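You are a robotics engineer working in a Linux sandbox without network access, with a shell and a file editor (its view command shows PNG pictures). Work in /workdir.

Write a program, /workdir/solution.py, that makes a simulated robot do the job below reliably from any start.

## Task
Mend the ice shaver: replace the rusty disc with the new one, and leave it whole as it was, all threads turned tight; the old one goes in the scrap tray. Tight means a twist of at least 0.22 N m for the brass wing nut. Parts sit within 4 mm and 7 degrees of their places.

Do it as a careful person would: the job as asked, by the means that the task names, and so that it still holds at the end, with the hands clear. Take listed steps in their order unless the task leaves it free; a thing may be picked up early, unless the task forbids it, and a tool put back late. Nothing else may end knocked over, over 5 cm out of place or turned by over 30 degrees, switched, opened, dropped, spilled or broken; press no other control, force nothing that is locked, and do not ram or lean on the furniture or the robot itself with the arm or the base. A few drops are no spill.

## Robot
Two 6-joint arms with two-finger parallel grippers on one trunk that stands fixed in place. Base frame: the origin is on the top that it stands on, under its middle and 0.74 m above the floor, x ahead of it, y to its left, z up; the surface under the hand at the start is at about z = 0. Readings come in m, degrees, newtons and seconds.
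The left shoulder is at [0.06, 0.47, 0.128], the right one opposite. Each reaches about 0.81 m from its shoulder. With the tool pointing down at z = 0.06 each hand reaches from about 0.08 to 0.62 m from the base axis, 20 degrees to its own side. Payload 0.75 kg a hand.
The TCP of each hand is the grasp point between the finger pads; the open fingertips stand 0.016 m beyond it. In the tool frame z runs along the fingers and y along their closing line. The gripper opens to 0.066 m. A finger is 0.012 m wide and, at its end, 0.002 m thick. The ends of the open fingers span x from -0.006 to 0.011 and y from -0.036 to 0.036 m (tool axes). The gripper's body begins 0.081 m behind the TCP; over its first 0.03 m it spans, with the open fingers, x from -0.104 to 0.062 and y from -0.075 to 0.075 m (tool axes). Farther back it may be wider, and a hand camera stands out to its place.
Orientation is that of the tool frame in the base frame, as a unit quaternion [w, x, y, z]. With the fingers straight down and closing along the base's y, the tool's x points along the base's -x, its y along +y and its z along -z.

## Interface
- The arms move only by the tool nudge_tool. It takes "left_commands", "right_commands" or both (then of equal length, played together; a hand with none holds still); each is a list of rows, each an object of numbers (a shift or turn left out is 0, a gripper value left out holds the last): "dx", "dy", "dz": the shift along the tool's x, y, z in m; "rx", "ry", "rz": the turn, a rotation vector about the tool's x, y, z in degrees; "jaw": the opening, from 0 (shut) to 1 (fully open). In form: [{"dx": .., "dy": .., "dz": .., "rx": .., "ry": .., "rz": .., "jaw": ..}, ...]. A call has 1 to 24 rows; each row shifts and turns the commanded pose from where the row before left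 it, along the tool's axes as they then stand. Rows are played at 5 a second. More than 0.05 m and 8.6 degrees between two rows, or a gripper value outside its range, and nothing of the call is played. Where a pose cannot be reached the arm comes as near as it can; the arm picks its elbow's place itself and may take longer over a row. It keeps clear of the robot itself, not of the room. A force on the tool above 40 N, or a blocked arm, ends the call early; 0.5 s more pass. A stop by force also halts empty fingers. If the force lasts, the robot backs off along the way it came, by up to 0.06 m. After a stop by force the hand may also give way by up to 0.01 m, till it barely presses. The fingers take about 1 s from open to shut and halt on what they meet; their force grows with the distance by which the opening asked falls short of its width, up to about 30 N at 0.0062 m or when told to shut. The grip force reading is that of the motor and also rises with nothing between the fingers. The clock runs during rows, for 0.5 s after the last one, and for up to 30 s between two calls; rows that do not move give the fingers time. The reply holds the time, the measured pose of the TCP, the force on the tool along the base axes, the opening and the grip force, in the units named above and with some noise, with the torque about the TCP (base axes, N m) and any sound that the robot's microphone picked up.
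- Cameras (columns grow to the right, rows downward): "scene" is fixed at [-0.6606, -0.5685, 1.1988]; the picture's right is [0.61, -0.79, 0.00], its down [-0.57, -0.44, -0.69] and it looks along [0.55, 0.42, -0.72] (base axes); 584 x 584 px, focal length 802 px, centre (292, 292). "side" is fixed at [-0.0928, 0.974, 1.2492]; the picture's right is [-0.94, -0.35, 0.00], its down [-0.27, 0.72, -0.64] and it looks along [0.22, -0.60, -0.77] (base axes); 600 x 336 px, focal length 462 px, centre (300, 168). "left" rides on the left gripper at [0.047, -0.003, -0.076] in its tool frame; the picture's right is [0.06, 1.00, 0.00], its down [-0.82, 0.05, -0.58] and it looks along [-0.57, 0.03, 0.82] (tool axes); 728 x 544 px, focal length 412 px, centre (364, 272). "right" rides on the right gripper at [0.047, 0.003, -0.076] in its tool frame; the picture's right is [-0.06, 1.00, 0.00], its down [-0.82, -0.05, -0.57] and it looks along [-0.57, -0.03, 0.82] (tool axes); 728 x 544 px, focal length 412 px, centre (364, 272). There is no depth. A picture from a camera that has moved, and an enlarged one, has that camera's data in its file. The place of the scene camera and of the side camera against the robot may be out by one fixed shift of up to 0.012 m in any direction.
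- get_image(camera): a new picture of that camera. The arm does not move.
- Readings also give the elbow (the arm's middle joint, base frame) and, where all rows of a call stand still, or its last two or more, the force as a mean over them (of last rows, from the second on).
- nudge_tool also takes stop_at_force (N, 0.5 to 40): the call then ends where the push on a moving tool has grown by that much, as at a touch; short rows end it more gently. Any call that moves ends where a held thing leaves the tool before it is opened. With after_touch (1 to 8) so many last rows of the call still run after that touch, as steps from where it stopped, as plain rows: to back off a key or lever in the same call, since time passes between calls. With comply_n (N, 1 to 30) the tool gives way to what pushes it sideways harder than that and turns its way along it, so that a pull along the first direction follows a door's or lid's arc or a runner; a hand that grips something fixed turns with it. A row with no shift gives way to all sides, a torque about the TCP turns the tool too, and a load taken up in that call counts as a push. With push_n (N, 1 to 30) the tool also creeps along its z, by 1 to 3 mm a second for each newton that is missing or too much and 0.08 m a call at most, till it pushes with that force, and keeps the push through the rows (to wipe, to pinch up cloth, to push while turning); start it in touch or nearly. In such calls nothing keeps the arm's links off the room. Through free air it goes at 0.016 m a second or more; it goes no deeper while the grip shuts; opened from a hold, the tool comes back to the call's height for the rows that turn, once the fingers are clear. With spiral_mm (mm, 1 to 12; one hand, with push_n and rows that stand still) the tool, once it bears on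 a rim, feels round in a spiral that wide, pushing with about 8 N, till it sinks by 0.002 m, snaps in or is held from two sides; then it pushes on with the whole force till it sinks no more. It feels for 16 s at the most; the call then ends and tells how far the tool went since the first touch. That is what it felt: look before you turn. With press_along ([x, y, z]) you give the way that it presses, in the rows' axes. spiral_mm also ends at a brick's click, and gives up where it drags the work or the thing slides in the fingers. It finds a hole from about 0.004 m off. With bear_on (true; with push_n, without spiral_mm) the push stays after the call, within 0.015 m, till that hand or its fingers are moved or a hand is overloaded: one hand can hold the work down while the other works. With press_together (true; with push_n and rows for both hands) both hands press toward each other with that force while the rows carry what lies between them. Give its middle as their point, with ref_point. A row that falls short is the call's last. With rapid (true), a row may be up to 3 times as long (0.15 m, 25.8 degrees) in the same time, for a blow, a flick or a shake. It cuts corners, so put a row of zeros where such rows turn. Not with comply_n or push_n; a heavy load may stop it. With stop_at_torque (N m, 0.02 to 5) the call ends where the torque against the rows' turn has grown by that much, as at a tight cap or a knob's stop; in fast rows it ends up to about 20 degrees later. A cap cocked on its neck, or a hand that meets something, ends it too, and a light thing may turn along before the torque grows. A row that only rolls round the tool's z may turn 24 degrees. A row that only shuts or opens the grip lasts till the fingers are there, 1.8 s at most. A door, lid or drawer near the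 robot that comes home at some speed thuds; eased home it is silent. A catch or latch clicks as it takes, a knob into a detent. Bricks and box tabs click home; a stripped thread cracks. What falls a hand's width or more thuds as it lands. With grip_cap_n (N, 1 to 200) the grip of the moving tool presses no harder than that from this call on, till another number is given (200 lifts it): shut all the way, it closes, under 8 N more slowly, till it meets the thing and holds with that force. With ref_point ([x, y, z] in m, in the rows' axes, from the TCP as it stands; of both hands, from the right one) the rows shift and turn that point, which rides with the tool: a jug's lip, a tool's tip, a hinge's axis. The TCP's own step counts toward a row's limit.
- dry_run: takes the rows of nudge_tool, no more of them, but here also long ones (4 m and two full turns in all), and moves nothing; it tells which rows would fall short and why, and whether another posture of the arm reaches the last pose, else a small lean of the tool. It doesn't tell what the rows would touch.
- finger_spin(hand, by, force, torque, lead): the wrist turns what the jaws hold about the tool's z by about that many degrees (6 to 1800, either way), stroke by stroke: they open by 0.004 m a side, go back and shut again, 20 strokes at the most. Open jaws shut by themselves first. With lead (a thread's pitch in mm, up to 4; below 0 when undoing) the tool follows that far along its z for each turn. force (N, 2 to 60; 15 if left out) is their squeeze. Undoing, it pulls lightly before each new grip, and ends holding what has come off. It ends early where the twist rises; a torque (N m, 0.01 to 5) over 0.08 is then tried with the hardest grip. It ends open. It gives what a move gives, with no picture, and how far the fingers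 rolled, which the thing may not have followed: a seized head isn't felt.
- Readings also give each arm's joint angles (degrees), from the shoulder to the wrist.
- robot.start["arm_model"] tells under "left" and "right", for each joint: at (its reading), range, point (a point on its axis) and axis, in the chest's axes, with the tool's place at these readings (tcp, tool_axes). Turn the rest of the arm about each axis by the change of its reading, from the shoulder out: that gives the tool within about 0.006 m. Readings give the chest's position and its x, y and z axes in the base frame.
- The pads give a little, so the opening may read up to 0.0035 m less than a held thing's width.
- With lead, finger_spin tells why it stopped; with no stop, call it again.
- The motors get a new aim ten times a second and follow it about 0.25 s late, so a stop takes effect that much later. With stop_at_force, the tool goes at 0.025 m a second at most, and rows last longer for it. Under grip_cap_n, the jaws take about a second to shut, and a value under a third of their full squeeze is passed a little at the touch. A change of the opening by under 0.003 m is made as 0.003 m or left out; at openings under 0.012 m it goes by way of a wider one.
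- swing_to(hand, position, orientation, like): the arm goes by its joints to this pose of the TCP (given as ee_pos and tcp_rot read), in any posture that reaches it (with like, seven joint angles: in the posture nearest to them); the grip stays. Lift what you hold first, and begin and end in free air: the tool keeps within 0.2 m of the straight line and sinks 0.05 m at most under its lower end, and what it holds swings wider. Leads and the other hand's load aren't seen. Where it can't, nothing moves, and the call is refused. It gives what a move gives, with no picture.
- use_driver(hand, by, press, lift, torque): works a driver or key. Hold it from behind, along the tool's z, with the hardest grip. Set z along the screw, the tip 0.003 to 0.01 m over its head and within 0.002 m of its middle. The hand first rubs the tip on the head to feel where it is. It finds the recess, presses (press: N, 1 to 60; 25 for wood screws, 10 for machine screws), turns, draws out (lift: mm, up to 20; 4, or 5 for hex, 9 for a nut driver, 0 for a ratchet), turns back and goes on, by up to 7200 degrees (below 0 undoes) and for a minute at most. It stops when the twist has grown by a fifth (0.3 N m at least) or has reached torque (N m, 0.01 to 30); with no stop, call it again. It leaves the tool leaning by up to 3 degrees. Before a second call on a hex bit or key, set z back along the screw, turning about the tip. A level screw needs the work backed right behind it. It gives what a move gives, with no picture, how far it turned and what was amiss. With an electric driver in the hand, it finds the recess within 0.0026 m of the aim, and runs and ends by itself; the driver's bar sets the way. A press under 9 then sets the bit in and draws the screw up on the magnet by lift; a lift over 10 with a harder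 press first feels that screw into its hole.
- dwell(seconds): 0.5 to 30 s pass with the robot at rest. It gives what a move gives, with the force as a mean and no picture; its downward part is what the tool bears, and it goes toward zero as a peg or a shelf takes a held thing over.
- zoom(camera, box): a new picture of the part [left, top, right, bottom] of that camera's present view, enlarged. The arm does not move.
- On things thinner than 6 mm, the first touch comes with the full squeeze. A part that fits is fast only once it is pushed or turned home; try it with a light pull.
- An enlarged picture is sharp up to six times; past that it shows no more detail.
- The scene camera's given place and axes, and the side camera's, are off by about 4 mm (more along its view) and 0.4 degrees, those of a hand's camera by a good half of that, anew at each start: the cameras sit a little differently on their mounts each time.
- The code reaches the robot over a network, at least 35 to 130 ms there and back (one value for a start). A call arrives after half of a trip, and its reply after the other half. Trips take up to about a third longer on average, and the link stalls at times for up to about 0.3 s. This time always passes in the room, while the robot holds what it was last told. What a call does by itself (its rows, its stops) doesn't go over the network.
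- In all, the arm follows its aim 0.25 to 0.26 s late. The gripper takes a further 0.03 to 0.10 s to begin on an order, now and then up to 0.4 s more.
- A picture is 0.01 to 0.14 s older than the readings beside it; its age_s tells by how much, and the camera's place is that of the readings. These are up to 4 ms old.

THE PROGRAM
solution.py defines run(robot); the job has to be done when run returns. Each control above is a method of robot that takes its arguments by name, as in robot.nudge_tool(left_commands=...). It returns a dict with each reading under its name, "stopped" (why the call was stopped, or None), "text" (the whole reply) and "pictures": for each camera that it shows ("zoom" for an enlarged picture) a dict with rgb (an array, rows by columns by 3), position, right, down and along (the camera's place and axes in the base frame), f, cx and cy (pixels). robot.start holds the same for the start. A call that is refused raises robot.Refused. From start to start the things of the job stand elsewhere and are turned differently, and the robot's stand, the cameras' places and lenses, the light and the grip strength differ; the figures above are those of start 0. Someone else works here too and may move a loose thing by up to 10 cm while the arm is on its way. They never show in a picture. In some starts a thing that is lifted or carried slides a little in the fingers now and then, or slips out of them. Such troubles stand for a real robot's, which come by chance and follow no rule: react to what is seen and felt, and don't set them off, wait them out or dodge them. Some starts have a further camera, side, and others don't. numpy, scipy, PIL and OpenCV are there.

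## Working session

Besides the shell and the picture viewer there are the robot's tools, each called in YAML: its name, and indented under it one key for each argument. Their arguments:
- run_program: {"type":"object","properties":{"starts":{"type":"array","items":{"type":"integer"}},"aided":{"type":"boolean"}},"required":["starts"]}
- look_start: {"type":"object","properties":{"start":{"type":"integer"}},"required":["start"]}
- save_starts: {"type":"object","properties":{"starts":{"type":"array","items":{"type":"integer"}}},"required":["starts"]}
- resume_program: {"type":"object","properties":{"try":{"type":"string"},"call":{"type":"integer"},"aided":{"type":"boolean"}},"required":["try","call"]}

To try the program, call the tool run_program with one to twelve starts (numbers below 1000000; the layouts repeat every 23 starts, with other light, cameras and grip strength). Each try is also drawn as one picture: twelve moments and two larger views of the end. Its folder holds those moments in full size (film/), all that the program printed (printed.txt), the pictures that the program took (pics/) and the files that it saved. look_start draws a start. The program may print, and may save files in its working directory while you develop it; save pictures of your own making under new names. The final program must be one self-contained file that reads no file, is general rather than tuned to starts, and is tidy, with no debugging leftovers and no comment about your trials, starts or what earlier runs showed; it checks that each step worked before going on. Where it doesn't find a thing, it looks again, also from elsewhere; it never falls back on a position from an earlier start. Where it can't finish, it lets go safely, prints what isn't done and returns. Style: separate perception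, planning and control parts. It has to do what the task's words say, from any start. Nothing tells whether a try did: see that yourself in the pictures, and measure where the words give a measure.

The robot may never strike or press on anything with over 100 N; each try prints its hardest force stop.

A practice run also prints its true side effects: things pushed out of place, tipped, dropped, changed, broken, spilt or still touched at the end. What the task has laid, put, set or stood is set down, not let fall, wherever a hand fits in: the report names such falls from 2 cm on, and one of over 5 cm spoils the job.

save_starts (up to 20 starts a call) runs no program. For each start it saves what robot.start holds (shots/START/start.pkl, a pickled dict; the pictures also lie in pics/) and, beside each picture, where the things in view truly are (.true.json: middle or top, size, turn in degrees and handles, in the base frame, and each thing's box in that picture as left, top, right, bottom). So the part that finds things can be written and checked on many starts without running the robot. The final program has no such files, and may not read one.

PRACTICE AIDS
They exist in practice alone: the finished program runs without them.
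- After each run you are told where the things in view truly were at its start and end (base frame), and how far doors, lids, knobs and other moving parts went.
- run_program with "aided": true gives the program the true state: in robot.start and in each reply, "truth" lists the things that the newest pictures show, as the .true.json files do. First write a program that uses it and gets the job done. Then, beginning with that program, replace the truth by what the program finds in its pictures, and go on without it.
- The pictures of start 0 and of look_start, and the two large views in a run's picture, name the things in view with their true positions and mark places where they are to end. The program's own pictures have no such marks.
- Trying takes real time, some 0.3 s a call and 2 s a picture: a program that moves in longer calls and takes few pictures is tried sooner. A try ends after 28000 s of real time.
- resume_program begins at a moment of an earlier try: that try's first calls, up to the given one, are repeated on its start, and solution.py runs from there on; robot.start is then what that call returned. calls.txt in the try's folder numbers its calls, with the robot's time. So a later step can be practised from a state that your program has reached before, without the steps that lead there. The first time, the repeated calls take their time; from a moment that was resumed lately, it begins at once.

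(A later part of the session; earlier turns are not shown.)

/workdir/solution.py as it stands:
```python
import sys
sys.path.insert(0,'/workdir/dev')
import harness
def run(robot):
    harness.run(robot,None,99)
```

```bash
cd /workdir && cat build.py && cat dev/harness.py 2>/dev/null | head -150; ls dev exp; cat lg; cat /tmp/ed.py
```

```text
"""build.py final | dev [state.pkl [last step]]"""
import sys,glob
code=''.join(open(f).read() for f in sorted(glob.glob('/workdir/src/*.py')))
compile(code,'sol','exec')
open('/workdir/dev/sol.py','w').write(code)
if sys.argv[1]=='final': open('/workdir/solution.py','w').write(code)
else:
    state=sys.argv[2] if len(sys.argv)>2 and sys.argv[2]!='-' else None
    last=(int(sys.argv[3]) if sys.argv[3].isdigit() else sys.argv[3]) if len(sys.argv)>3 else 99
    open('/workdir/solution.py','w').write(f"import sys\nsys.path.insert(0,'/workdir/dev')\nimport harness\ndef run(robot):\n    harness.run(robot,{state!r},{last!r})\n")
print(len(code.splitlines()),'lines')
import pickle,time,traceback,os,sys,functools
import numpy as np, cv2
import sol
from sol import *
np.set_printoptions(precision=1,suppress=True,linewidth=200,floatmode='fixed',sign=' ')
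S6=np.repeat([1000,1],3)
class G: n=0; t=0; truth=[]; origin=None; pics=[]; depth=0; job=None; last=None; fits=[]; live=False; steps=[]
import builtins
def both(*a,**k):
    if G.live:
        with open('log.txt','a') as f: builtins.print(*a,file=f)
    if not G.live or not str(a[0]).startswith(('  [','==')): builtins.print('%d:'%G.n,*a,flush=True)
print=sol.print=both
def log(*a): print('  [%4d %5.0f]'%(G.n,G.t),*a)
class Wrap:
    def __init__(s,robot): s.r=robot; s.start=robot.start; s.Refused=robot.Refused
    def __getattr__(s,name):
        def f(**k):
            G.n+=1; r=getattr(s.r,name)(**k)
            G.t=r.get('time_s',G.t)
            if r.get('truth'): G.truth=r['truth']
            if name in('get_image','zoom'):
                (c,p),=r['pictures'].items(); G.pics.append((G.n,c,{k:v for k,v in p.items() if k!='rgb'}))
            else: G.last=r
            tx=r.get('text','')
            if r.get('stopped'): log('STOPPED',r['stopped'],'|',tx[:300].replace('\n',' / '))
            elif any(w in tx for w in('sound','thud','click','crack','short','reach')): log('TEXT',[l for l in tx.split('\n') if any(w in l for w in('sound','thud','click','crack','short','reach'))])
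            return r
        return f
sol.Link.__getstate__=lambda s:{k:v for k,v in s.__dict__.items() if k not in('robot','start')}
def fmt(P): return '(%.1f %.1f %.1f y%.1f t%.1f)'%(*(P[:3,3]*1000),yaw_of(P),tilt_of(P))
def fmtT(T): return '(%.1f %.1f %.1f h%.1f t%.1f)'%(*(T[:3,3]*1000),heading_of(T),180-tilt_of(T))
TN={WHEEL:'hand wheel',NUTS[0]:'brass wing nut',NUTS[1]:'brass wing nut',LEAFLET:'shaver leaflet'}
def true(name,P):
    ts=[t for t in G.truth if t['name']==TN.get(name,name)]
    if not ts or G.origin is None: return ''
    t=min(ts,key=lambda t:norm(np.array(t['centre'])-G.origin-P[:3,3]))
    c=(np.array(t['centre'])-G.origin)*1000; z=t['foot_top_z'][0]*1000
    me=corners_of([Body(PARTS[name].solids,P)]); mc=apply(P,centre_of(Body(PARTS[name].solids,pose())))*1000
    return 'true(%.0f %.0f %.0f y%.0f t%d) err(%.1f %.1f %.1f y%.0f)'%(c[0],c[1],z,wrap(t['yaw']+90),t['tilt'],*(mc-c),wrap(yaw_of(P)-t['yaw']-90,PARTS[name].period))
_fit=sol.fit
def fit_(pictures,scene,names,movers,reach=6.0):
    r=_fit(pictures,scene,names,movers,reach); G.fits.append((pictures,dict(scene),names,movers,reach,r)); return r
sol.fit=fit_
def short(n): return n[0][0]+str(n[1]) if isinstance(n,tuple) else n.split()[-1][:5] if n not in NUTS else n[0]+'nut'
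def sup(r): return ' '.join('%s %.2f/%d'%(short(n),*s) for n,s in r.items())
def eyes(name):
    f=getattr(sol.Eyes,name)
    @functools.wraps(f)
    def g(s,*a):
        top=G.depth==0; G.depth+=1; n0=G.n; t0=time.process_time()
        if top:
            G.fits=[]; pics=G.pics; G.pics=[]
            blob=pickle.dumps((s,name,a)) if G.live else None
            arm=a[0] if isinstance(a[0],sol.Arm) else None; T0=arm and arm.tool; W0=s.watcher and s.watcher.tool
        r='FAIL'
        try: r=f(s,*a); return r
        finally:
            G.depth-=1
            if top:
                if blob:
                    os.makedirs('snaps',exist_ok=True); G.k=getattr(G,'k',0)+1
                    pickle.dump((blob,G.pics,G.truth,G.origin),open('snaps/%04d_%03d_%s.pkl'%(n0+1,G.k,name),'wb'))
                nm=next((x for x in a if isinstance(x,str)),arm and arm.load and arm.load.name)
                sc=s.scene(); out=[name,arm.side[0] if arm else '',nm or '',(fmt(r) if name=='spot' else '') if isinstance(r,np.ndarray) else '' if r is None else r]
                if nm in sc: out+=[fmt(sc[nm].pose),true(nm,sc[nm].pose)]
                if arm and arm.load: out+=['grip',fmtT(inverse(arm.load.pose))]
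                if name in('measure','sight_shaver'): out+=['dT',difference(arm.tool,T0)*S6]
                if name=='measure' and W0 is not None: out+=['dW',difference(s.watcher.tool,W0)[:3]*1000]
                if name=='sight_fingers': out+=[arm.calibration.mount[:3,3]*1000]
                if name=='find_shaver': out+=[fmt(inverse(s.link.arms[0].calibration.stand))]
                fs=G.fits
                if len(fs)>4: out+=['|',' '.join('%.2f'%overall(x[5].values()).share for x in fs),'/%d'%overall(fs[-1][5].values()).count]
                else: out+=['|',' ; '.join(sup(x[5]) for x in fs)]
                log(*out,'%.1fs'%(time.process_time()-t0))
    setattr(sol.Eyes,name,g)
for n in('find_shaver','sight_fingers','sight_shaver','spot','locate','check_load','measure'): eyes(n)
def traced(cls,name,say):
    f=getattr(cls,name)
    @functools.wraps(f)
    def g(s,*a,**k):
        n0=G.n; t0=time.process_time(); r='FAIL'; G.steps0=len(G.steps)
        try: r=f(s,*a,**k); return r
        finally:
            m=say(s,a,r,G.n-n0,time.process_time()-t0)
            if m: log(name,m)
    setattr(cls,name,g)
def force(arm): return 'F%s'%np.array(G.last[arm.side+'_force'])
traced(sol.Arm,'settle',lambda s,a,r,n,t:n and '%d %s'%(n,difference(a[0],s.tool)*S6))
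traced(sol.Arm,'move',lambda s,a,r,n,t:G.steps.append(np.r_[difference(a[0],s.tool)[:3]*1000,G.last[s.side+'_force'][2]]))
traced(sol.Arm,'feel_to',lambda s,a,r,n,t:'%s %s %s lagz %s Fz %s xy %s'%(r,fmtT(s.tool),force(s),np.array(G.steps[-n:])[:,2],np.array(G.steps[-n:])[:,3],np.array(G.steps[-1][:2])))
traced(sol.Arm,'jaws',lambda s,a,r,n,t:a[0]==0 and '%.1f %s %s'%(s.width*1000,fmtT(s.tool),force(s)))
traced(sol.Arm,'roll',lambda s,a,r,n,t:'%.0f %s tw %.2f lag %.2f w %.1f %s'%(a[0],fmtT(s.tool),s.twist,(s.joints-s.aim)[5],s.width*1000,force(s)))
traced(sol.Arm,'steady_twist',lambda s,a,r,n,t:'%.3f'%r)
traced(sol.Worker,'travel',lambda s,a,r,n,t:'%s %s %d calls miss %s %.1fs'%(a[0].side[0],fmtT(a[1]),n,difference(a[1],a[0].tool)*S6,t))
traced(sol.Planner,'parking',lambda s,a,r,n,t:'%s %.1fs'%(fmt(r) if isinstance(r,np.ndarray) else r,t))
traced(sol.NutDriver,'yields',lambda s,a,r,n,t:'%s %s %s'%(r,fmtT(s.arm.tool),force(s.arm)))
_send=sol.Arm.send
def send_(s,rows,aims,**k):
    j0=s.joints; a0=s.aim
    try: return _send(s,rows,aims,**k)
    finally:
        with open('trace.txt','a') as f:
            f.write('%d %.2f %s %d '%(G.n,G.t,s.side[0],len(rows))+' '.join('%.3f'%v for v in np.r_[a0,s.aim,j0,s.joints,s.middle,s.band,G.last[s.side+'_force'],G.last[s.side+'_wrist_torque']])+' '+(s.load.name.replace(' ','_') if s.load else '-')+'\n')
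sol.Arm.send=send_
def run(robot,state,last):
    G.live=True
    w=Wrap(robot); first=0
    if state:
        job,first,G.n,G.origin,start=pickle.load(open(state,'rb')); job.link.robot=w; job.link.start=start
        for a in job.link.arms: a.read(robot.start); a.__dict__.setdefault('shut',False)
        job.planner.__dict__.setdefault('shunned',[])
        for n,b in job.bench.bodies.items():
            if n in PARTS: job.bench.put(n,b.pose)
    else:
        job=Job(w)
        G.truth=robot.start.get('truth',[])
        c=[t for t in G.truth if t['name']=='cross bar']
        if c: G.origin=np.array([*np.round(c[0]['centre'][:2],2),0])
    pickle.dump(job.link.start,open('start.pkl','wb'))
    if isinstance(last,str):
        try: exec(open(last).read(),{**globals(),'job':job})
        except Exception: print(traceback.format_exc())
        return
    steps=job.steps(); t0=time.time()
    try:
        for i,(title,step) in enumerate(steps):
            if i<first: continue
            pickle.dump((job,i,G.n,G.origin,job.link.start),open('state_%d.pkl'%i,'wb'))
            print('== %d %s (call %d, %.0f s real)'%(i,title,G.n,time.time()-t0),flush=True)
            if i>last: return
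            if not job.attempt(step):
                print('NOT DONE'); job.give_up(); return
        print('DONE (call %d, %.0f s real, cpu %.0f)'%(G.n,time.time()-t0,time.process_time()))
    except Exception: print(traceback.format_exc())
dev:
__pycache__
base.py
base2.py
bundle.py
fit1.py
harness.py
keepout.pkl
kin.py
lib.py
lint.py
mc.py
model0.py
model1.py
plot.py
replay.py
sol.py
topview.py

exp:
e1.py
e2.py
e3.py
#!/bin/bash
# lg RUN FROM TO [width]
d=$(ls -d /workdir/runs/$1* | head -1); f=$d/log.txt; [ -f $f ] || f=$d/printed.txt
awk -v a=$2 -v b=$3 '{ if (match($0,/^  \[ *[0-9]+/)) n=substr($0,4,RLENGTH-3)+0; if (n>=a && n<=b) print }' $f | cut -c1-${4:-250}
def sub(p,a,b,n=1):
    p='/workdir/src/'+p; s=open(p).read(); assert s.count(a)>=1,(p,a); assert n!=1 or s.count(a)==1,(p,a,s.count(a)); open(p,'w').write(s.replace(a,b))
def between(p,a,b,new):
    """replace from the start of a up to the start of b (or the end of the file)"""
    p='/workdir/src/'+p; s=open(p).read(); assert s.count(a)==1,(p,a,s.count(a)); i=s.index(a); j=s.index(b,i+1) if b else len(s)
    open(p,'w').write(s[:i]+new+s[j:])
```

```bash
cd /workdir && python3 build.py dev
```

```text
2245 lines
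```

run_program:
  starts: [6,4,12,14,15,16,17,18]
  aided: true

```text
start 6: the program ran to its end; ended at 1489 s after 1168 calls; force stops 0; side effects: none; picture: runs/027_start6/film.png
truly, at the start (base frame, m): new disc middle [0.118, 0.289, 0.009], turned 125.0 degrees; ice drum middle [0.08, 0.1, 0.112], turned -90.0 degrees; press spindle middle [0.08, 0.1, 0.146], turned -90.0 degrees; cross bar middle [0.08, 0.1, 0.163], turned -90.0 degrees; hand wheel middle [0.08, 0.099, 0.206], turned -90.0 degrees; brass wing nut middle [0.08, 0.178, 0.174], turned -90.0 degrees; brass wing nut middle [0.08, 0.022, 0.173], turned -90.0 degrees; shave tray top [0.16, -0.27, 0.004], turned -90.0 degrees; shaver leaflet middle [0.34, 0.341, 0.133], turned -89.0 degrees; scrap tray middle [0.16, -0.27, 0.011], turned -90.0 degrees
truly, at the end (base frame, m): new disc middle [0.081, 0.1, 0.091], turned 90.0 degrees; ice drum middle [0.08, 0.1, 0.112], turned -69.0 degrees; press spindle middle [0.08, 0.1, 0.146], turned -90.0 degrees; cross bar middle [0.08, 0.099, 0.163], turned -90.0 degrees; hand wheel middle [0.081, 0.099, 0.206], turned -90.0 degrees; brass wing nut middle [0.08, 0.178, 0.174], turned 154.0 degrees; brass wing nut middle [0.08, 0.022, 0.174], turned -45.0 degrees; rusty disc middle [0.162, -0.268, 0.013], turned 90.0 degrees; shave tray top [0.16, -0.27, 0.004], turned -90.0 degrees; scrap tray middle [0.16, -0.27, 0.011], turned -90.0 degrees; shaver leaflet middle [0.34, 0.341, 0.133], turned -89.0 degrees
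1091:     stopped in row 6 (left hand): the held thing left the tool; the commanded pose is now the measured one
1168: DONE (call 1168, 1794 s real, cpu 87)

start 4: the program ran to its end; ended at 1452 s after 1116 calls; force stops 0; side effects: none; picture: runs/027_start4/film.png
truly, at the start (base frame, m): new disc middle [0.244, 0.453, 0.009], turned -126.0 degrees; ice drum middle [0.13, 0.1, 0.112], turned -90.0 degrees; press spindle middle [0.13, 0.1, 0.146], turned -90.0 degrees; cross bar middle [0.13, 0.1, 0.163], turned -90.0 degrees; hand wheel middle [0.13, 0.099, 0.206], turned -90.0 degrees; brass wing nut middle [0.13, 0.178, 0.174], turned -90.0 degrees; brass wing nut middle [0.13, 0.022, 0.173], turned -90.0 degrees; shave tray top [0.21, -0.27, 0.004], turned -90.0 degrees; shaver leaflet middle [0.497, 0.367, 0.133], turned -93.0 degrees; scrap tray middle [0.21, -0.27, 0.011], turned -90.0 degrees
truly, at the end (base frame, m): new disc middle [0.13, 0.099, 0.091], turned -90.0 degrees; ice drum middle [0.131, 0.099, 0.112], turned -90.0 degrees; press spindle middle [0.131, 0.1, 0.146], turned -90.0 degrees; cross bar middle [0.13, 0.1, 0.163], turned -90.0 degrees; hand wheel middle [0.13, 0.099, 0.206], turned -90.0 degrees; brass wing nut middle [0.13, 0.178, 0.174], turned -36.0 degrees; brass wing nut middle [0.13, 0.022, 0.174], turned -44.0 degrees; rusty disc middle [0.211, -0.269, 0.013], turned 90.0 degrees; shave tray top [0.21, -0.27, 0.004], turned -90.0 degrees; scrap tray middle [0.21, -0.27, 0.011], turned -90.0 degrees; shaver leaflet middle [0.497, 0.367, 0.133], turned -93.0 degrees
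1116: DONE (call 1116, 1735 s real, cpu 81)

start 12: the program ran to its end; ended at 1180 s after 921 calls; force stops 0; side effects: none; picture: runs/027_start12/film.png
truly, at the start (base frame, m): new disc middle [0.201, 0.264, 0.009], turned -60.0 degrees; ice drum middle [0.13, 0.1, 0.112], turned -90.0 degrees; press spindle middle [0.13, 0.1, 0.146], turned -90.0 degrees; cross bar middle [0.13, 0.1, 0.163], turned -90.0 degrees; hand wheel middle [0.13, 0.099, 0.206], turned -90.0 degrees; brass wing nut middle [0.13, 0.178, 0.174], turned -90.0 degrees; brass wing nut middle [0.13, 0.022, 0.173], turned -90.0 degrees; shave tray top [0.21, -0.27, 0.004], turned -90.0 degrees; shaver leaflet middle [0.513, 0.399, 0.133], turned -91.0 degrees; scrap tray middle [0.21, -0.27, 0.011], turned -90.0 degrees
truly, at the end (base frame, m): new disc middle [0.13, 0.1, 0.091], turned -90.0 degrees; ice drum middle [0.131, 0.1, 0.112], turned -90.0 degrees; press spindle middle [0.131, 0.1, 0.146], turned -90.0 degrees; cross bar middle [0.13, 0.1, 0.163], turned -90.0 degrees; hand wheel middle [0.33, 0.203, 0.021], turned -90.0 degrees; brass wing nut middle [0.13, 0.178, 0.174], turned -36.0 degrees; brass wing nut middle [0.063, 0.06, 0.007], turned -124.0 degrees; rusty disc middle [0.21, -0.269, 0.013], turned 90.0 degrees; shave tray top [0.21, -0.27, 0.004], turned -90.0 degrees; scrap tray middle [0.21, -0.27, 0.011], turned -90.0 degrees
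221:     stopped in row 11 (left hand): the held thing left the tool; the commanded pose is now the measured one
234:     the right wing nut is not seen at the shaver
909:     no room to grip the right wing nut
911:     no room to grip the right wing nut
913:     no room to grip the right wing nut
915:     no room to grip the right wing nut
917:     no room to grip the right wing nut
917: NOT DONE

start 14: the program ran to its end; ended at 1461 s after 1191 calls; force stops 0; side effects: none; picture: runs/027_start14/film.png
truly, at the start (base frame, m): new disc middle [0.238, 0.356, 0.009], turned 90.0 degrees; ice drum middle [0.13, 0.1, 0.112], turned -90.0 degrees; press spindle middle [0.13, 0.1, 0.146], turned -90.0 degrees; cross bar middle [0.13, 0.1, 0.163], turned -90.0 degrees; hand wheel middle [0.13, 0.099, 0.206], turned -90.0 degrees; brass wing nut middle [0.13, 0.178, 0.174], turned -90.0 degrees; brass wing nut middle [0.13, 0.022, 0.173], turned -90.0 degrees; shave tray top [0.21, -0.27, 0.004], turned -90.0 degrees; shaver leaflet middle [0.459, 0.406, 0.133], turned -79.0 degrees; scrap tray middle [0.21, -0.27, 0.011], turned -90.0 degrees
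truly, at the end (base frame, m): new disc middle [0.13, 0.099, 0.091], turned 90.0 degrees; ice drum middle [0.13, 0.1, 0.112], turned -91.0 degrees; press spindle middle [0.131, 0.1, 0.146], turned -90.0 degrees; cross bar middle [0.131, 0.1, 0.163], turned -90.0 degrees; hand wheel middle [0.131, 0.099, 0.206], turned -90.0 degrees; brass wing nut middle [0.13, 0.178, 0.174], turned -35.0 degrees; brass wing nut middle [0.13, 0.022, 0.174], turned -43.0 degrees; rusty disc middle [0.211, -0.269, 0.013], turned 90.0 degrees; shave tray top [0.21, -0.27, 0.004], turned -90.0 degrees; scrap tray middle [0.21, -0.27, 0.011], turned -90.0 degrees; shaver leaflet middle [0.459, 0.406, 0.133], turned -79.0 degrees
574:     the ice drum is not where it was
1191: DONE (call 1191, 1747 s real, cpu 84)

start 15: the program ran to its end; ended at 2009 s after 1827 calls; force stops 0; side effects: none; picture: runs/027_start15/film.png
truly, at the start (base frame, m): new disc middle [0.234, 0.371, 0.009], turned -124.0 degrees; ice drum middle [0.13, 0.1, 0.112], turned -90.0 degrees; press spindle middle [0.13, 0.1, 0.146], turned -90.0 degrees; cross bar middle [0.13, 0.1, 0.163], turned -90.0 degrees; hand wheel middle [0.13, 0.099, 0.206], turned -90.0 degrees; brass wing nut middle [0.13, 0.178, 0.174], turned -90.0 degrees; brass wing nut middle [0.13, 0.022, 0.173], turned -90.0 degrees; rusty disc middle [0.13, 0.1, 0.091], turned -90.0 degrees; shave tray top [0.21, -0.27, 0.004], turned -90.0 degrees; shaver leaflet middle [0.481, 0.473, 0.133], turned -90.0 degrees; scrap tray middle [0.21, -0.27, 0.011], turned -90.0 degrees
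truly, at the end (base frame, m): new disc middle [0.131, 0.1, 0.091], turned -90.0 degrees; ice drum middle [0.13, 0.1, 0.112], turned -91.0 degrees; press spindle middle [0.13, 0.101, 0.146], turned -91.0 degrees; cross bar middle [0.131, 0.101, 0.163], turned -90.0 degrees; hand wheel middle [0.026, 0.24, 0.021], turned -89.0 degrees; brass wing nut middle [0.13, 0.178, 0.174], turned -52.0 degrees; brass wing nut middle [0.13, 0.022, 0.174], turned -45.0 degrees; rusty disc middle [0.213, -0.266, 0.013], turned 90.0 degrees; shave tray top [0.21, -0.27, 0.004], turned -90.0 degrees; scrap tray middle [0.21, -0.27, 0.011], turned -90.0 degrees
1237:     the hand wheel does not go in
1385:     the hand wheel does not go in
1529:     the hand wheel does not go in
1673:     the hand wheel does not go in
1802:     the hand wheel does not go in
1802: NOT DONE

start 16: the program ran to its end; ended at 1456 s after 1137 calls; force stops 0; side effects: none; picture: runs/027_start16/film.png
truly, at the start (base frame, m): new disc middle [0.222, 0.348, 0.009], turned 39.0 degrees; ice drum middle [0.13, 0.1, 0.112], turned -90.0 degrees; press spindle middle [0.13, 0.1, 0.146], turned -90.0 degrees; cross bar middle [0.13, 0.1, 0.163], turned -90.0 degrees; hand wheel middle [0.13, 0.099, 0.206], turned -90.0 degrees; brass wing nut middle [0.13, 0.178, 0.174], turned -90.0 degrees; brass wing nut middle [0.13, 0.022, 0.173], turned -90.0 degrees; shave tray top [0.21, -0.27, 0.004], turned -90.0 degrees; shaver leaflet middle [0.472, 0.456, 0.133], turned -83.0 degrees; scrap tray middle [0.21, -0.27, 0.011], turned -90.0 degrees
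truly, at the end (base frame, m): new disc middle [0.13, 0.1, 0.091], turned 90.0 degrees; ice drum middle [0.13, 0.1, 0.112], turned -90.0 degrees; press spindle middle [0.129, 0.101, 0.146], turned -90.0 degrees; cross bar middle [0.13, 0.101, 0.163], turned -90.0 degrees; hand wheel middle [0.129, 0.1, 0.206], turned -90.0 degrees; brass wing nut middle [0.13, 0.178, 0.173], turned -54.0 degrees; brass wing nut middle [0.13, 0.022, 0.174], turned -70.0 degrees; rusty disc middle [0.211, -0.269, 0.013], turned 90.0 degrees; shave tray top [0.21, -0.27, 0.004], turned -90.0 degrees; scrap tray middle [0.21, -0.27, 0.011], turned -90.0 degrees; shaver leaflet middle [0.472, 0.456, 0.133], turned -83.0 degrees
1137: DONE (call 1137, 1818 s real, cpu 86)

start 17: the program ran to its end; ended at 1538 s after 1166 calls; force stops 0; side effects: none; picture: runs/027_start17/film.png
truly, at the start (base frame, m): new disc middle [0.036, 0.294, 0.009], turned 168.0 degrees; ice drum middle [0.13, 0.1, 0.112], turned -90.0 degrees; press spindle middle [0.13, 0.1, 0.146], turned -90.0 degrees; cross bar middle [0.13, 0.1, 0.163], turned -90.0 degrees; hand wheel middle [0.13, 0.099, 0.206], turned -90.0 degrees; brass wing nut middle [0.13, 0.178, 0.174], turned -90.0 degrees; brass wing nut middle [0.13, 0.022, 0.173], turned -90.0 degrees; shave tray top [0.21, -0.27, 0.004], turned -90.0 degrees; shaver leaflet middle [0.48, 0.389, 0.133], turned -78.0 degrees; scrap tray middle [0.21, -0.27, 0.011], turned -90.0 degrees
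truly, at the end (base frame, m): new disc middle [0.13, 0.099, 0.091], turned 90.0 degrees; ice drum middle [0.131, 0.099, 0.112], turned -90.0 degrees; press spindle middle [0.13, 0.1, 0.146], turned -90.0 degrees; cross bar middle [0.13, 0.099, 0.163], turned -90.0 degrees; hand wheel middle [0.129, 0.099, 0.206], turned -90.0 degrees; brass wing nut middle [0.13, 0.178, 0.174], turned -43.0 degrees; brass wing nut middle [0.13, 0.022, 0.174], turned -51.0 degrees; rusty disc middle [0.212, -0.268, 0.013], turned -90.0 degrees; shave tray top [0.21, -0.27, 0.004], turned -90.0 degrees; scrap tray middle [0.21, -0.27, 0.011], turned -90.0 degrees; shaver leaflet middle [0.48, 0.389, 0.133], turned -78.0 degrees
206:     stopped in row 1 (left hand): the held thing left the tool; the commanded pose is now the measured one
1166: DONE (call 1166, 1869 s real, cpu 87)

start 18: the program ran to its end; ended at 1389 s after 1150 calls; force stops 0; side effects: none; picture: runs/027_start18/film.png
truly, at the start (base frame, m): new disc middle [0.173, 0.277, 0.009], turned -80.0 degrees; ice drum middle [0.13, 0.1, 0.112], turned -90.0 degrees; press spindle middle [0.13, 0.1, 0.146], turned -90.0 degrees; cross bar middle [0.13, 0.1, 0.163], turned -90.0 degrees; hand wheel middle [0.13, 0.099, 0.206], turned -90.0 degrees; brass wing nut middle [0.13, 0.178, 0.174], turned -90.0 degrees; brass wing nut middle [0.13, 0.022, 0.173], turned -90.0 degrees; rusty disc middle [0.13, 0.1, 0.091], turned -90.0 degrees; shave tray top [0.21, -0.27, 0.004], turned -90.0 degrees; shaver leaflet middle [0.434, 0.413, 0.133], turned -97.0 degrees; scrap tray middle [0.21, -0.27, 0.011], turned -90.0 degrees
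truly, at the end (base frame, m): new disc middle [0.13, 0.1, 0.091], turned -90.0 degrees; ice drum middle [0.13, 0.1, 0.112], turned -91.0 degrees; press spindle middle [0.13, 0.1, 0.146], turned -88.0 degrees; cross bar middle [0.13, 0.1, 0.163], turned -90.0 degrees; hand wheel middle [0.13, 0.099, 0.206], turned -89.0 degrees; brass wing nut middle [0.13, 0.178, 0.174], turned 143.0 degrees; brass wing nut middle [0.13, 0.022, 0.174], turned -33.0 degrees; rusty disc middle [0.212, -0.268, 0.013], turned 90.0 degrees; shave tray top [0.21, -0.27, 0.004], turned -90.0 degrees; scrap tray middle [0.21, -0.27, 0.011], turned -90.0 degrees; shaver leaflet middle [0.434, 0.413, 0.133], turned -97.0 degrees
1150: DONE (call 1150, 1713 s real, cpu 80)
```

```bash
cd /workdir && grep -n "^==" runs/027_start15/log.txt | tail -8; ./lg 027_start15 1060 1260 330
```

```text
240:== 10 put the rusty disc in the scrap tray (call 448, 831 s real)
260:== 11 fit the new disc (call 488, 897 s real)
280:== 12 fit the ice drum (call 544, 974 s real)
298:== 13 fit the press spindle (call 592, 1031 s real)
320:== 14 fit the cross bar (call 665, 1119 s real)
342:== 15 fit the left wing nut (call 748, 1241 s real)
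438:== 16 fit the right wing nut (call 924, 1466 s real)
562:== 17 fit the hand wheel (call 1137, 1723 s real)
  [1060  1340] roll 3 (-0.2 -76.3 181.2 h-77.6 t0.7) tw -0.03 lag -0.86 w 52.8 F[ 0.8  1.5 -1.1]
  [1062  1340] measure l right wing nut  (0.2 -77.9 163.2 y32.5 t1.4) true(0 -78 163 y-148 t0) err(-0.1 0.1 0.4 y1) dT [-0.2 -0.2 -0.0  0.1 -0.1 -0.1] dW [ 0.0 -0.1 -0.1] | frame 0.88/436 bar 0.97/212 spind 0.95/25 drum 0.98/276 disc 0.66/14 lnut 0.76/46 rnut 0.84/187 0.6s
  [1067  1344] settle 5 [-0.3  0.3  0.5 -0.4 -0.1 -0.1]
  [1068  1345] roll 6 (0.4 -78.3 182.2 h-70.6 t0.2) tw -0.03 lag -0.64 w 52.8 F[  1.8 -11.2   1.3]
  [1069  1346] roll -6 (0.5 -78.3 182.2 h-76.4 t0.2) tw -0.01 lag -0.45 w 52.8 F[  1.7 -14.3   3.9]
  [1072  1348] steady_twist 0.018
  [1073  1350] jaws 15.0 (0.2 -78.8 182.6 h-76.6 t0.3) F[-0.7  1.6  0.8]
  [1074  1351] roll -9 (0.1 -78.8 182.6 h-85.1 t0.3) tw 0.05 lag -0.08 w 14.8 F[-0.9 -2.6  0.6]
  [1075  1352] roll -9 (0.0 -78.8 182.5 h-94.1 t0.3) tw 0.09 lag 0.00 w 14.8 F[ 3.3 -9.5  3.5]
  [1076  1352] roll -9 (-0.1 -78.7 182.5 h-103.0 t0.3) tw 0.09 lag 0.02 w 14.8 F[-0.5  1.0 -0.4]
  [1077  1353] roll -9 (-0.2 -78.7 182.5 h-112.2 t0.3) tw 0.06 lag -0.18 w 14.8 F[ 0.3 -2.9 -0.5]
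  [1078  1354] roll -9 (-0.3 -78.7 182.4 h-121.0 t0.3) tw 0.06 lag 0.10 w 14.8 F[ 0.0 -2.8 -0.4]
  [1079  1355] roll -9 (-0.3 -78.6 182.4 h-130.2 t0.3) tw 0.03 lag -0.19 w 14.8 F[ 1.0 -2.5  0.4]
  [1080  1356] roll -9 (-0.6 -78.5 182.3 h-139.1 t0.3) tw 0.05 lag 0.03 w 14.8 F[  1.5 -11.9   5.0]
  [1082  1360] roll 183 (-1.2 -79.0 182.1 h43.5 t0.5) tw -0.01 lag -0.95 w 52.8 F[-0.3  0.2  0.6]
  [1084  1360] measure l right wing nut  (0.3 -78.3 163.0 y-27.1 t1.4) true(0 -78 162 y152 t0) err(0.1 -0.1 0.2 y1) dT [ 0.2  0.3  0.3 -0.1  0.1  0.0] dW [-0.2 -0.1 -0.1] | frame 0.86/659 bar 0.90/248 spind 0.68/53 drum 0.98/399 disc 0.75/28 lnut 0.78/46 rnut 0.71/142 0.6s
  [1086  1362] settle 2 [ 0.3  0.5 -0.4  0.5 -0.1  0.0]
  [1087  1363] roll 6 (1.0 -78.0 183.1 h49.9 t0.4) tw -0.03 lag -0.50 w 52.8 F[-0.7  7.6 -5.9]
  [1088  1364] roll -6 (0.6 -79.0 184.1 h44.0 t0.7) tw 0.01 lag -0.44 w 52.8 F[ 1.9 -8.4  1.6]
  [1091  1366] steady_twist 0.012
  [1092  1368] jaws 14.6 (-0.8 -78.7 184.3 h43.8 t0.6) F[ 1.1 -6.2  4.6]
  [1093  1368] roll -9 (-0.9 -78.6 184.3 h35.5 t0.5) tw 0.02 lag 0.28 w 14.6 F[ 1.4 -5.7  3.8]
  [1094  1369] roll -9 (-1.0 -78.4 184.2 h26.5 t0.5) tw 0.07 lag 0.28 w 14.6 F[ 0.8 -4.8  3.2]
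  [1095  1370] roll -9 (-1.1 -78.3 184.2 h17.3 t0.5) tw 0.05 lag 0.08 w 14.6 F[-0.3  1.5  0.0]
  [1096  1371] roll -9 (-1.3 -78.2 184.2 h8.4 t0.5) tw 0.07 lag 0.25 w 14.6 F[-0.4 -0.4  2.9]
  [1097  1372] roll -9 (-1.3 -78.0 184.2 h-0.7 t0.4) tw 0.11 lag 0.10 w 14.6 F[-0.3 -1.6  2.8]
  [1098  1372] roll -4 (-1.3 -77.9 184.2 h-4.9 t0.4) tw 0.08 lag -0.08 w 14.6 F[-2.1  4.5  0.7]
  [1099  1373] roll -9 (-1.3 -77.7 184.1 h-13.6 t0.4) tw 0.03 lag 0.15 w 14.6 F[-1.3  3.4  0.5]
  [1100  1374] roll -9 (-0.9 -77.4 184.0 h-22.8 t0.4) tw 0.05 lag -0.03 w 14.6 F[ 1.0 -3.0  3.2]
  [1101  1375] roll -9 (-0.8 -77.2 183.9 h-31.6 t0.3) tw 0.08 lag 0.13 w 14.6 F[ 1.0 -8.3  6.0]
  [1102  1376] roll -9 (-0.7 -77.0 183.9 h-40.6 t0.3) tw 0.03 lag 0.10 w 14.6 F[-0.8  4.1 -0.3]
  [1103  1376] roll -9 (-0.6 -76.9 183.9 h-49.3 t0.3) tw 0.12 lag 0.37 w 14.6 F[ 0.4 -6.0  4.2]
  [1104  1377] roll -4 (-0.8 -76.8 183.9 h-53.0 t0.3) tw 0.18 lag 0.68 w 14.6 F[-2.5  6.5  1.3]
  [1107  1380] steady_twist 0.155
  [1109  1382] roll 10 (-0.9 -76.8 183.8 h-43.2 t0.3) tw -0.03 lag -0.65 w 52.8 F[ 0.2 -3.0  0.4]
  [1111  1382] measure l right wing nut  (-0.4 -78.1 162.8 y61.0 t0.4) true(0 -78 162 y60 t0) err(-0.3 -0.0 0.0 y1) dT [-0.5  0.2  0.5 -0.0 -0.2 -0.1] dW [ 0.1 -0.2  0.1] | frame 0.88/433 bar 0.92/289 spind 0.91/21 drum 0.97/306 disc 0.83/35 lnut 0.77/45 rnut 0.78/185 0.6s
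  [1113  1384] settle 2 [ 0.2  0.1  0.7  0.0 -0.0 -0.1]
  [1114  1385] roll 6 (0.9 -80.1 181.5 h-35.4 t0.2) tw -0.05 lag -0.75 w 52.8 F[-0.9  5.9 -1.3]
  [1115  1386] roll -6 (0.7 -80.2 181.5 h-40.9 t0.2) tw -0.01 lag -0.27 w 52.8 F[-0.3  3.2 -0.1]
  [1118  1388] steady_twist 0.001
  [1119  1390] jaws 15.6 (1.8 -79.6 181.6 h-41.0 t0.2) F[ 0.8 -3.3  0.5]
  [1120  1391] roll -9 (2.2 -80.7 181.7 h-49.4 t0.1) tw 0.06 lag 0.02 w 15.0 F[ 1.8 -7.8  3.7]
  [1121  1392] roll -9 (1.4 -80.6 181.5 h-57.4 t0.1) tw 0.24 lag 1.06 w 14.8 F[ 0.4 -3.1  0.2]
  [1122  1392] roll -4 (1.2 -80.6 181.5 h-61.0 t0.0) tw 0.30 lag 1.57 w 14.8 F[-0.6  2.9 -0.8]
  [1123  1393] roll -4 (0.9 -80.6 181.5 h-64.9 t0.0) tw 0.34 lag 1.64 w 15.0 F[-0.9  3.6  0.4]
  [1124  1394] roll -4 (0.5 -80.5 181.6 h-68.8 t0.0) tw 0.32 lag 1.81 w 15.2 F[-0.2  3.7  0.0]
  [1125  1395] roll -4 (0.2 -80.1 181.7 h-73.0 t0.2) tw 0.27 lag 1.60 w 15.6 F[-0.9  6.4 -1.9]
  [1126  1396] roll -4 (0.3 -80.1 181.6 h-76.4 t0.2) tw 0.40 lag 2.21 w 15.6 F[ 1.6 -8.4  4.5]
  [1129  1398] steady_twist 0.353
  [1130  1399] roll -4 (0.2 -80.1 181.6 h-79.9 t0.2) tw 0.49 lag 2.67 w 15.6 F[ 0.1 -3.2  0.4]
  [1133  1401] steady_twist 0.435
  [1137  1405] measure l right wing nut  (-0.4 -77.9 162.6 y45.3 t0.4) true(0 -78 162 y45 t0) err(-0.3 0.1 -0.2 y0) dT [ 0.4 -1.0 -1.1  0.1  0.1 -0.1] dW [ 0.1  0.3  0.0] | 0.85 0.81 0.80 0.80 0.80 /160 0.9s
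== 17 fit the hand wheel (call 1137, 1723 s real)
  [1140  1412] travel l (135.4 137.9 117.6 h-89.7 t0.3) 3 calls miss [ 1.9 -0.2  1.9 -0.1 -0.1 -0.3] 0.1s
  [1141  1412] locate l hand wheel True (135.8 141.1 0.5 y0.5 t0.2) true(136 141 0 y0 t0) err(-0.2 -0.0 -1.3 y0) | wheel 0.89/375 0.2s
  [1144  1417] travel l (135.8 137.9 58.5 h-89.5 t0.2) 2 calls miss [ 0.8 -1.1  0.2 -0.2 -0.0  0.0] 0.1s
  [1145  1417] locate l hand wheel True (135.4 141.1 0.3 y0.3 t0.3) true(136 141 0 y0 t0) err(-0.5 -0.0 -1.5 y0) | wheel 0.86/484 0.2s
  [1146  1418] settle 1 [-0.5  0.3 -0.1 -0.0  0.2 -0.3]
  [1150  1421] feel_to True (135.3 137.7 31.1 h-89.7 t0.3) F[ 0.9 -1.5  4.8] lagz [ 0.1  1.0  0.3 -0.8] Fz [ 4.3  4.0  5.1  4.8] xy [ 0.2  0.2]
  [1151  1422] settle 1 [ 0.1  0.5 -0.7  0.1 -0.1 -0.1]
  [1152  1424] jaws 26.6 (135.5 137.8 28.8 h-89.7 t0.3) F[ 0.8  0.6  0.3]
  [1154  1425] check_load l hand wheel True (134.4 141.5 49.6 y0.5 t0.5) true(135 142 50 y1 t0) err(-0.4 -0.4 -2.1 y-1) grip (-0.1 -3.0 28.9 h-89.9 t0.3) | wheel 0.85/492 0.2s
  [1157  1432] travel l (-0.1 -3.0 249.9 h-89.9 t0.3) 3 calls miss [ 0.0  0.7 -1.2  0.2  0.2 -0.1] 0.1s
  [1159  1432] measure l hand wheel  (-0.2 0.2 219.0 y0.4 t2.7) true(0 -1 216 y0 t3) err(-0.3 0.3 -0.7 y0) grip (0.0 -2.1 32.2 h-90.2 t2.7) dT [-0.2  0.3 -0.0 -0.0 -0.1  0.0] dW [-0.0 -0.0 -0.1] | frame 0.88/346 wheel 0.84/637 bar 0.92/222 spind 0.81/105 drum 0.99/284 disc 0.62/11 lnut 0.82/45 rnut 0.88/74 0.8s
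  [1164  1438] settle 5 [ 0.2  0.1  0.2  0.1 -0.0  0.0]
  [1166  1438] measure l hand wheel  (-4.1 7.4 206.3 y3.5 t0.1) true(-4 7 205 y3 t0) err(-0.1 0.4 -1.5 y1) grip (0.0 -2.1 32.2 h-90.1 t2.7) dT [ 0.1  0.0  0.0 -0.0 -0.0 -0.0] dW [-0.0 -0.0 -0.0] | frame 0.88/347 wheel 0.83/618 bar 0.91/218 spind 0.84/92 drum 0.98/283 disc 0.53/11 lnut 0.86/42 rnut 0.92/64 0.8s
  [1170  1442] feel_to False (-3.6 4.0 233.6 h-86.6 t3.3) F[ 1.8 -7.5  7.5] lagz [ 1.8  0.1 -0.8 -2.1] Fz [ 3.9 -0.4  3.7  7.5] xy [-0.2  1.5]
  [1173  1443] measure l hand wheel  (-3.9 5.7 201.5 y3.5 t0.6) true(-4 6 200 y3 t1) err(0.1 -0.1 -1.3 y1) grip (0.0 -2.1 32.2 h-90.2 t2.7) dT [-0.1  0.0  0.1  0.0  0.0  0.0] dW [-0.1  0.0  0.1] | frame 0.88/343 wheel 0.84/615 bar 0.92/218 spind 0.86/85 drum 0.99/279 disc 0.65/10 lnut 0.82/32 rnut 0.89/64 0.7s
  [1176  1446] settle 2 [ 0.2  0.0  0.3  0.2  0.0  0.0]
  [1178  1446] measure l hand wheel  (-4.2 7.2 206.0 y3.5 t0.3) true(-4 7 205 y3 t0) err(-0.2 0.3 -0.8 y1) grip (0.0 -2.1 32.2 h-90.1 t2.7) dT [-0.1 -0.2 -0.3 -0.0 -0.0 -0.0] dW [ 0.0 -0.1 -0.1] | frame 0.87/345 wheel 0.85/619 bar 0.92/219 spind 0.86/92 drum 0.99/282 disc 0.59/10 lnut 0.87/41 rnut 0.92/64 0.7s
  [1182  1450] feel_to False (-4.0 4.5 233.4 h-86.7 t3.4) F[ 0.3 -2.5 12.9] lagz [ 1.7  0.7 -1.2 -3.2] Fz [  3.6   5.1   4.6  12.9] xy [ 0.2  1.0]
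  [1185  1451] measure l hand wheel  (-4.5 6.3 201.5 y3.3 t0.7) true(-4 6 200 y3 t1) err(-0.5 0.5 -1.3 y0) grip (-0.0 -2.1 32.2 h-90.1 t2.7) dT [-0.2  0.2  0.1  0.0  0.0  0.0] dW [ 0.0  0.0 -0.0] | frame 0.88/343 wheel 0.84/614 bar 0.91/218 spind 0.86/86 drum 0.99/281 disc 0.53/11 lnut 0.78/32 rnut 0.89/64 0.7s
  [1187  1454] settle 1 [ 0.0  0.1  0.1  0.3  0.0  0.1]
  [1189  1454] measure l hand wheel  (-4.0 8.1 206.5 y3.6 t0.3) true(-4 8 206 y4 t0) err(-0.1 0.2 -1.2 y-0) grip (0.0 -2.1 32.2 h-90.1 t2.7) dT [-0.0  0.1  0.1  0.0  0.0 -0.0] dW [-0.0  0.0 -0.1] | frame 0.89/346 wheel 0.85/619 bar 0.92/215 spind 0.84/95 drum 0.99/284 disc 0.48/10 lnut 0.88/42 rnut 0.91/63 0.7s
  [1194  1459] feel_to False (-3.6 4.9 233.8 h-86.4 t3.3) F[ 1.3 -5.2 15.2] lagz [ 0.7 -0.9 -0.3 -2.3 -4.1] Fz [  2.0   4.8   4.9   9.7  15.2] xy [-0.2  1.3]
  [1197  1460] measure l hand wheel  (-3.4 6.4 201.6 y3.7 t0.6) true(-3 6 200 y4 t1) err(-0.4 0.7 -1.2 y-0) grip (0.0 -2.1 32.2 h-90.2 t2.7) dT [ 0.3 -0.2  0.0 -0.0 -0.0 -0.0] dW [-0.1 -0.0  0.0] | frame 0.87/343 wheel 0.84/613 bar 0.92/216 spind 0.82/88 drum 0.99/281 disc 0.65/10 lnut 0.90/32 rnut 0.92/63 0.7s
  [1203  1466] settle 5 [ 0.4  0.4 -0.2  0.3 -0.1  0.0]
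  [1205  1466] measure l hand wheel  (-4.3 6.3 207.0 y3.5 t0.4) true(-4 6 206 y4 t0) err(-0.3 0.4 -0.8 y-0) grip (0.0 -2.1 32.2 h-90.1 t2.7) dT [ 0.1  0.1  0.3 -0.0  0.0  0.0] dW [-0.0 -0.1 -0.0] | frame 0.88/345 wheel 0.83/620 bar 0.94/214 spind 0.81/94 drum 0.99/282 disc 0.59/11 lnut 0.80/42 rnut 0.87/64 0.8s
  [1209  1470] feel_to False (-4.1 3.7 233.9 h-86.5 t3.1) F[ 2.2 -5.7 12.4] lagz [ 1.9  1.4 -0.3 -2.1] Fz [ 3.4 -5.6  4.4 12.4] xy [ 0.3  1.0]
  [1212  1471] measure l hand wheel  (-4.1 5.1 201.5 y3.6 t0.5) true(-4 5 200 y4 t1) err(-0.1 0.3 -1.2 y-0) grip (0.0 -2.1 32.2 h-90.1 t2.7) dT [ 0.1 -0.1 -0.3  0.0  0.0 -0.0] dW [ 0.1  0.2  0.1] | frame 0.88/343 wheel 0.85/614 bar 0.91/218 spind 0.86/87 drum 0.99/278 disc 0.59/12 lnut 0.81/32 rnut 0.92/53 0.7s
  [1214  1474] settle 1 [-0.4 -0.2 -0.0  0.2  0.0  0.0]
  [1216  1474] measure l hand wheel  (-2.7 7.9 206.6 y3.6 t0.2) true(-2 8 206 y4 t0) err(-0.8 -0.1 -1.2 y-0) grip (0.1 -2.1 32.2 h-90.2 t2.7) dT [ 0.0  0.3  0.1  0.0 -0.0  0.0] dW [ 0.0 -0.0 -0.0] | frame 0.88/349 wheel 0.85/617 bar 0.93/214 spind 0.84/94 drum 0.99/284 disc 0.58/12 lnut 0.86/42 rnut 0.89/56 0.8s
  [1217  1476] settle 1 [-0.2 -0.3  0.0  0.2  0.1 -0.1]
  [1222  1480] feel_to False (-2.5 5.4 233.7 h-86.7 t3.2) F[ 1.3 -2.8 14.8] lagz [ 0.2  1.0 -0.7 -2.2 -3.9] Fz [  4.7   4.2   3.6   5.9  14.8] xy [-0.5  0.0]
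  [1225  1480] measure l hand wheel  (-2.8 6.9 201.5 y3.4 t0.6) true(-2 7 200 y3 t1) err(-0.8 0.1 -1.2 y0) grip (0.1 -2.1 32.2 h-90.2 t2.7) dT [-0.1 -0.2  0.1 -0.1  0.0 -0.0] dW [ 0.0  0.1 -0.0] | frame 0.86/345 wheel 0.84/613 bar 0.92/216 spind 0.87/87 drum 0.98/281 disc 0.86/7 lnut 0.82/32 rnut 0.93/54 0.7s
  [1227  1483] settle 1 [-0.1 -0.0  0.7  0.1  0.1  0.2]
  [1229  1483] measure l hand wheel  (-4.6 7.4 205.6 y3.3 t0.1) true(-4 7 205 y3 t0) err(-0.6 0.4 -1.1 y0) grip (0.0 -2.1 32.2 h-90.1 t2.7) dT [ 0.1 -0.1 -0.2 -0.0 -0.0 -0.0] dW [-0.1 -0.2 -0.1] | frame 0.88/347 wheel 0.83/617 bar 0.93/214 spind 0.83/93 drum 0.99/282 disc 0.85/8 lnut 0.80/41 rnut 0.91/57 0.7s
  [1233  1487] feel_to False (-4.2 5.7 233.4 h-86.5 t2.8) F[ 0.2 -1.9 15.2] lagz [-0.4  0.4 -1.6 -3.3] Fz [  4.1   8.0   7.3  15.2] xy [-0.4 -0.3]
  [1236  1488] measure l hand wheel  (-4.6 7.7 201.6 y3.6 t0.3) true(-4 8 201 y4 t0) err(-0.5 -0.2 -1.2 y-0) grip (-0.0 -2.1 32.2 h-90.1 t2.7) dT [-0.2  0.1  0.3 -0.0 -0.0 -0.0] dW [ 0.0  0.2  0.0] | frame 0.87/345 wheel 0.84/615 bar 0.93/214 spind 0.88/88 drum 0.99/280 disc 1.00/8 lnut 0.82/32 rnut 0.91/54 0.7s
    the hand wheel does not go in
  [1242  1494] feel_to True (-5.5 6.8 278.4 h-86.8 t3.0) F[-2.5 10.5 -8.6] lagz [ 0.7  0.4  0.2  0.8] Fz [-6.6 -7.3 -7.7 -8.6] xy [ 0.3 -0.4]
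  [1243  1494] check_load l hand wheel True (-5.9 8.7 246.2 y3.2 t0.7) true(-5 8 245 y3 t1) err(-0.7 0.9 -1.5 y0) grip (-0.0 -2.1 32.2 h-90.1 t2.6) | wheel 0.84/455 0.3s
  [1243  1494] parking (-140.1 152.4 -2.1 y0.1 t0.0) 0.1s
  [1245  1501] travel l (-140.1 150.3 80.1 h-90.0 t2.6) 2 calls miss [-2.4 -1.7  0.6 -0.8  0.5 -0.4] 0.1s
  [1246  1501] check_load l hand wheel True (-137.4 154.6 47.4 y0.3 t1.0) true(-137 155 45 y1 t1) err(-0.5 -0.7 -0.4 y-1) grip (-0.1 -2.1 32.2 h-89.9 t2.7) | wheel 0.88/468 0.2s
  [1248  1504] settle 1 [ 0.1  0.2  0.6 -0.1  0.1 -0.1]
  [1251  1506] feel_to False (-139.9 149.2 32.1 h-89.9 t3.0) F[  1.6   6.7  14.5] lagz [ 0.7  0.6 -1.6] Fz [  4.8   2.0  14.5] xy [-0.3  1.1]
  [1254  1510] locate l hand wheel True (-139.7 151.4 0.6 y0.3 t0.1) true(-139 152 0 y0 t0) err(-0.7 -0.6 -1.1 y0) | wheel 0.90/418 0.2s
  [1256  1513] travel l (-139.8 148.3 118.6 h-89.7 t0.1) 2 calls miss [ 0.9 -0.6  2.4 -0.5 -0.0  0.2] 0.1s
  [1257  1513] locate l hand wheel True (-139.5 151.4 0.6 y0.2 t0.2) true(-139 152 0 y0 t0) err(-0.6 -0.6 -1.2 y0) | wheel 0.92/390 0.2s
  [1260  1518] travel l (-139.6 148.3 58.6 h-89.8 t0.2) 2 calls miss [ 0.3 -0.6 -1.1 -0.0 -0.2  0.0] 0.1s
```

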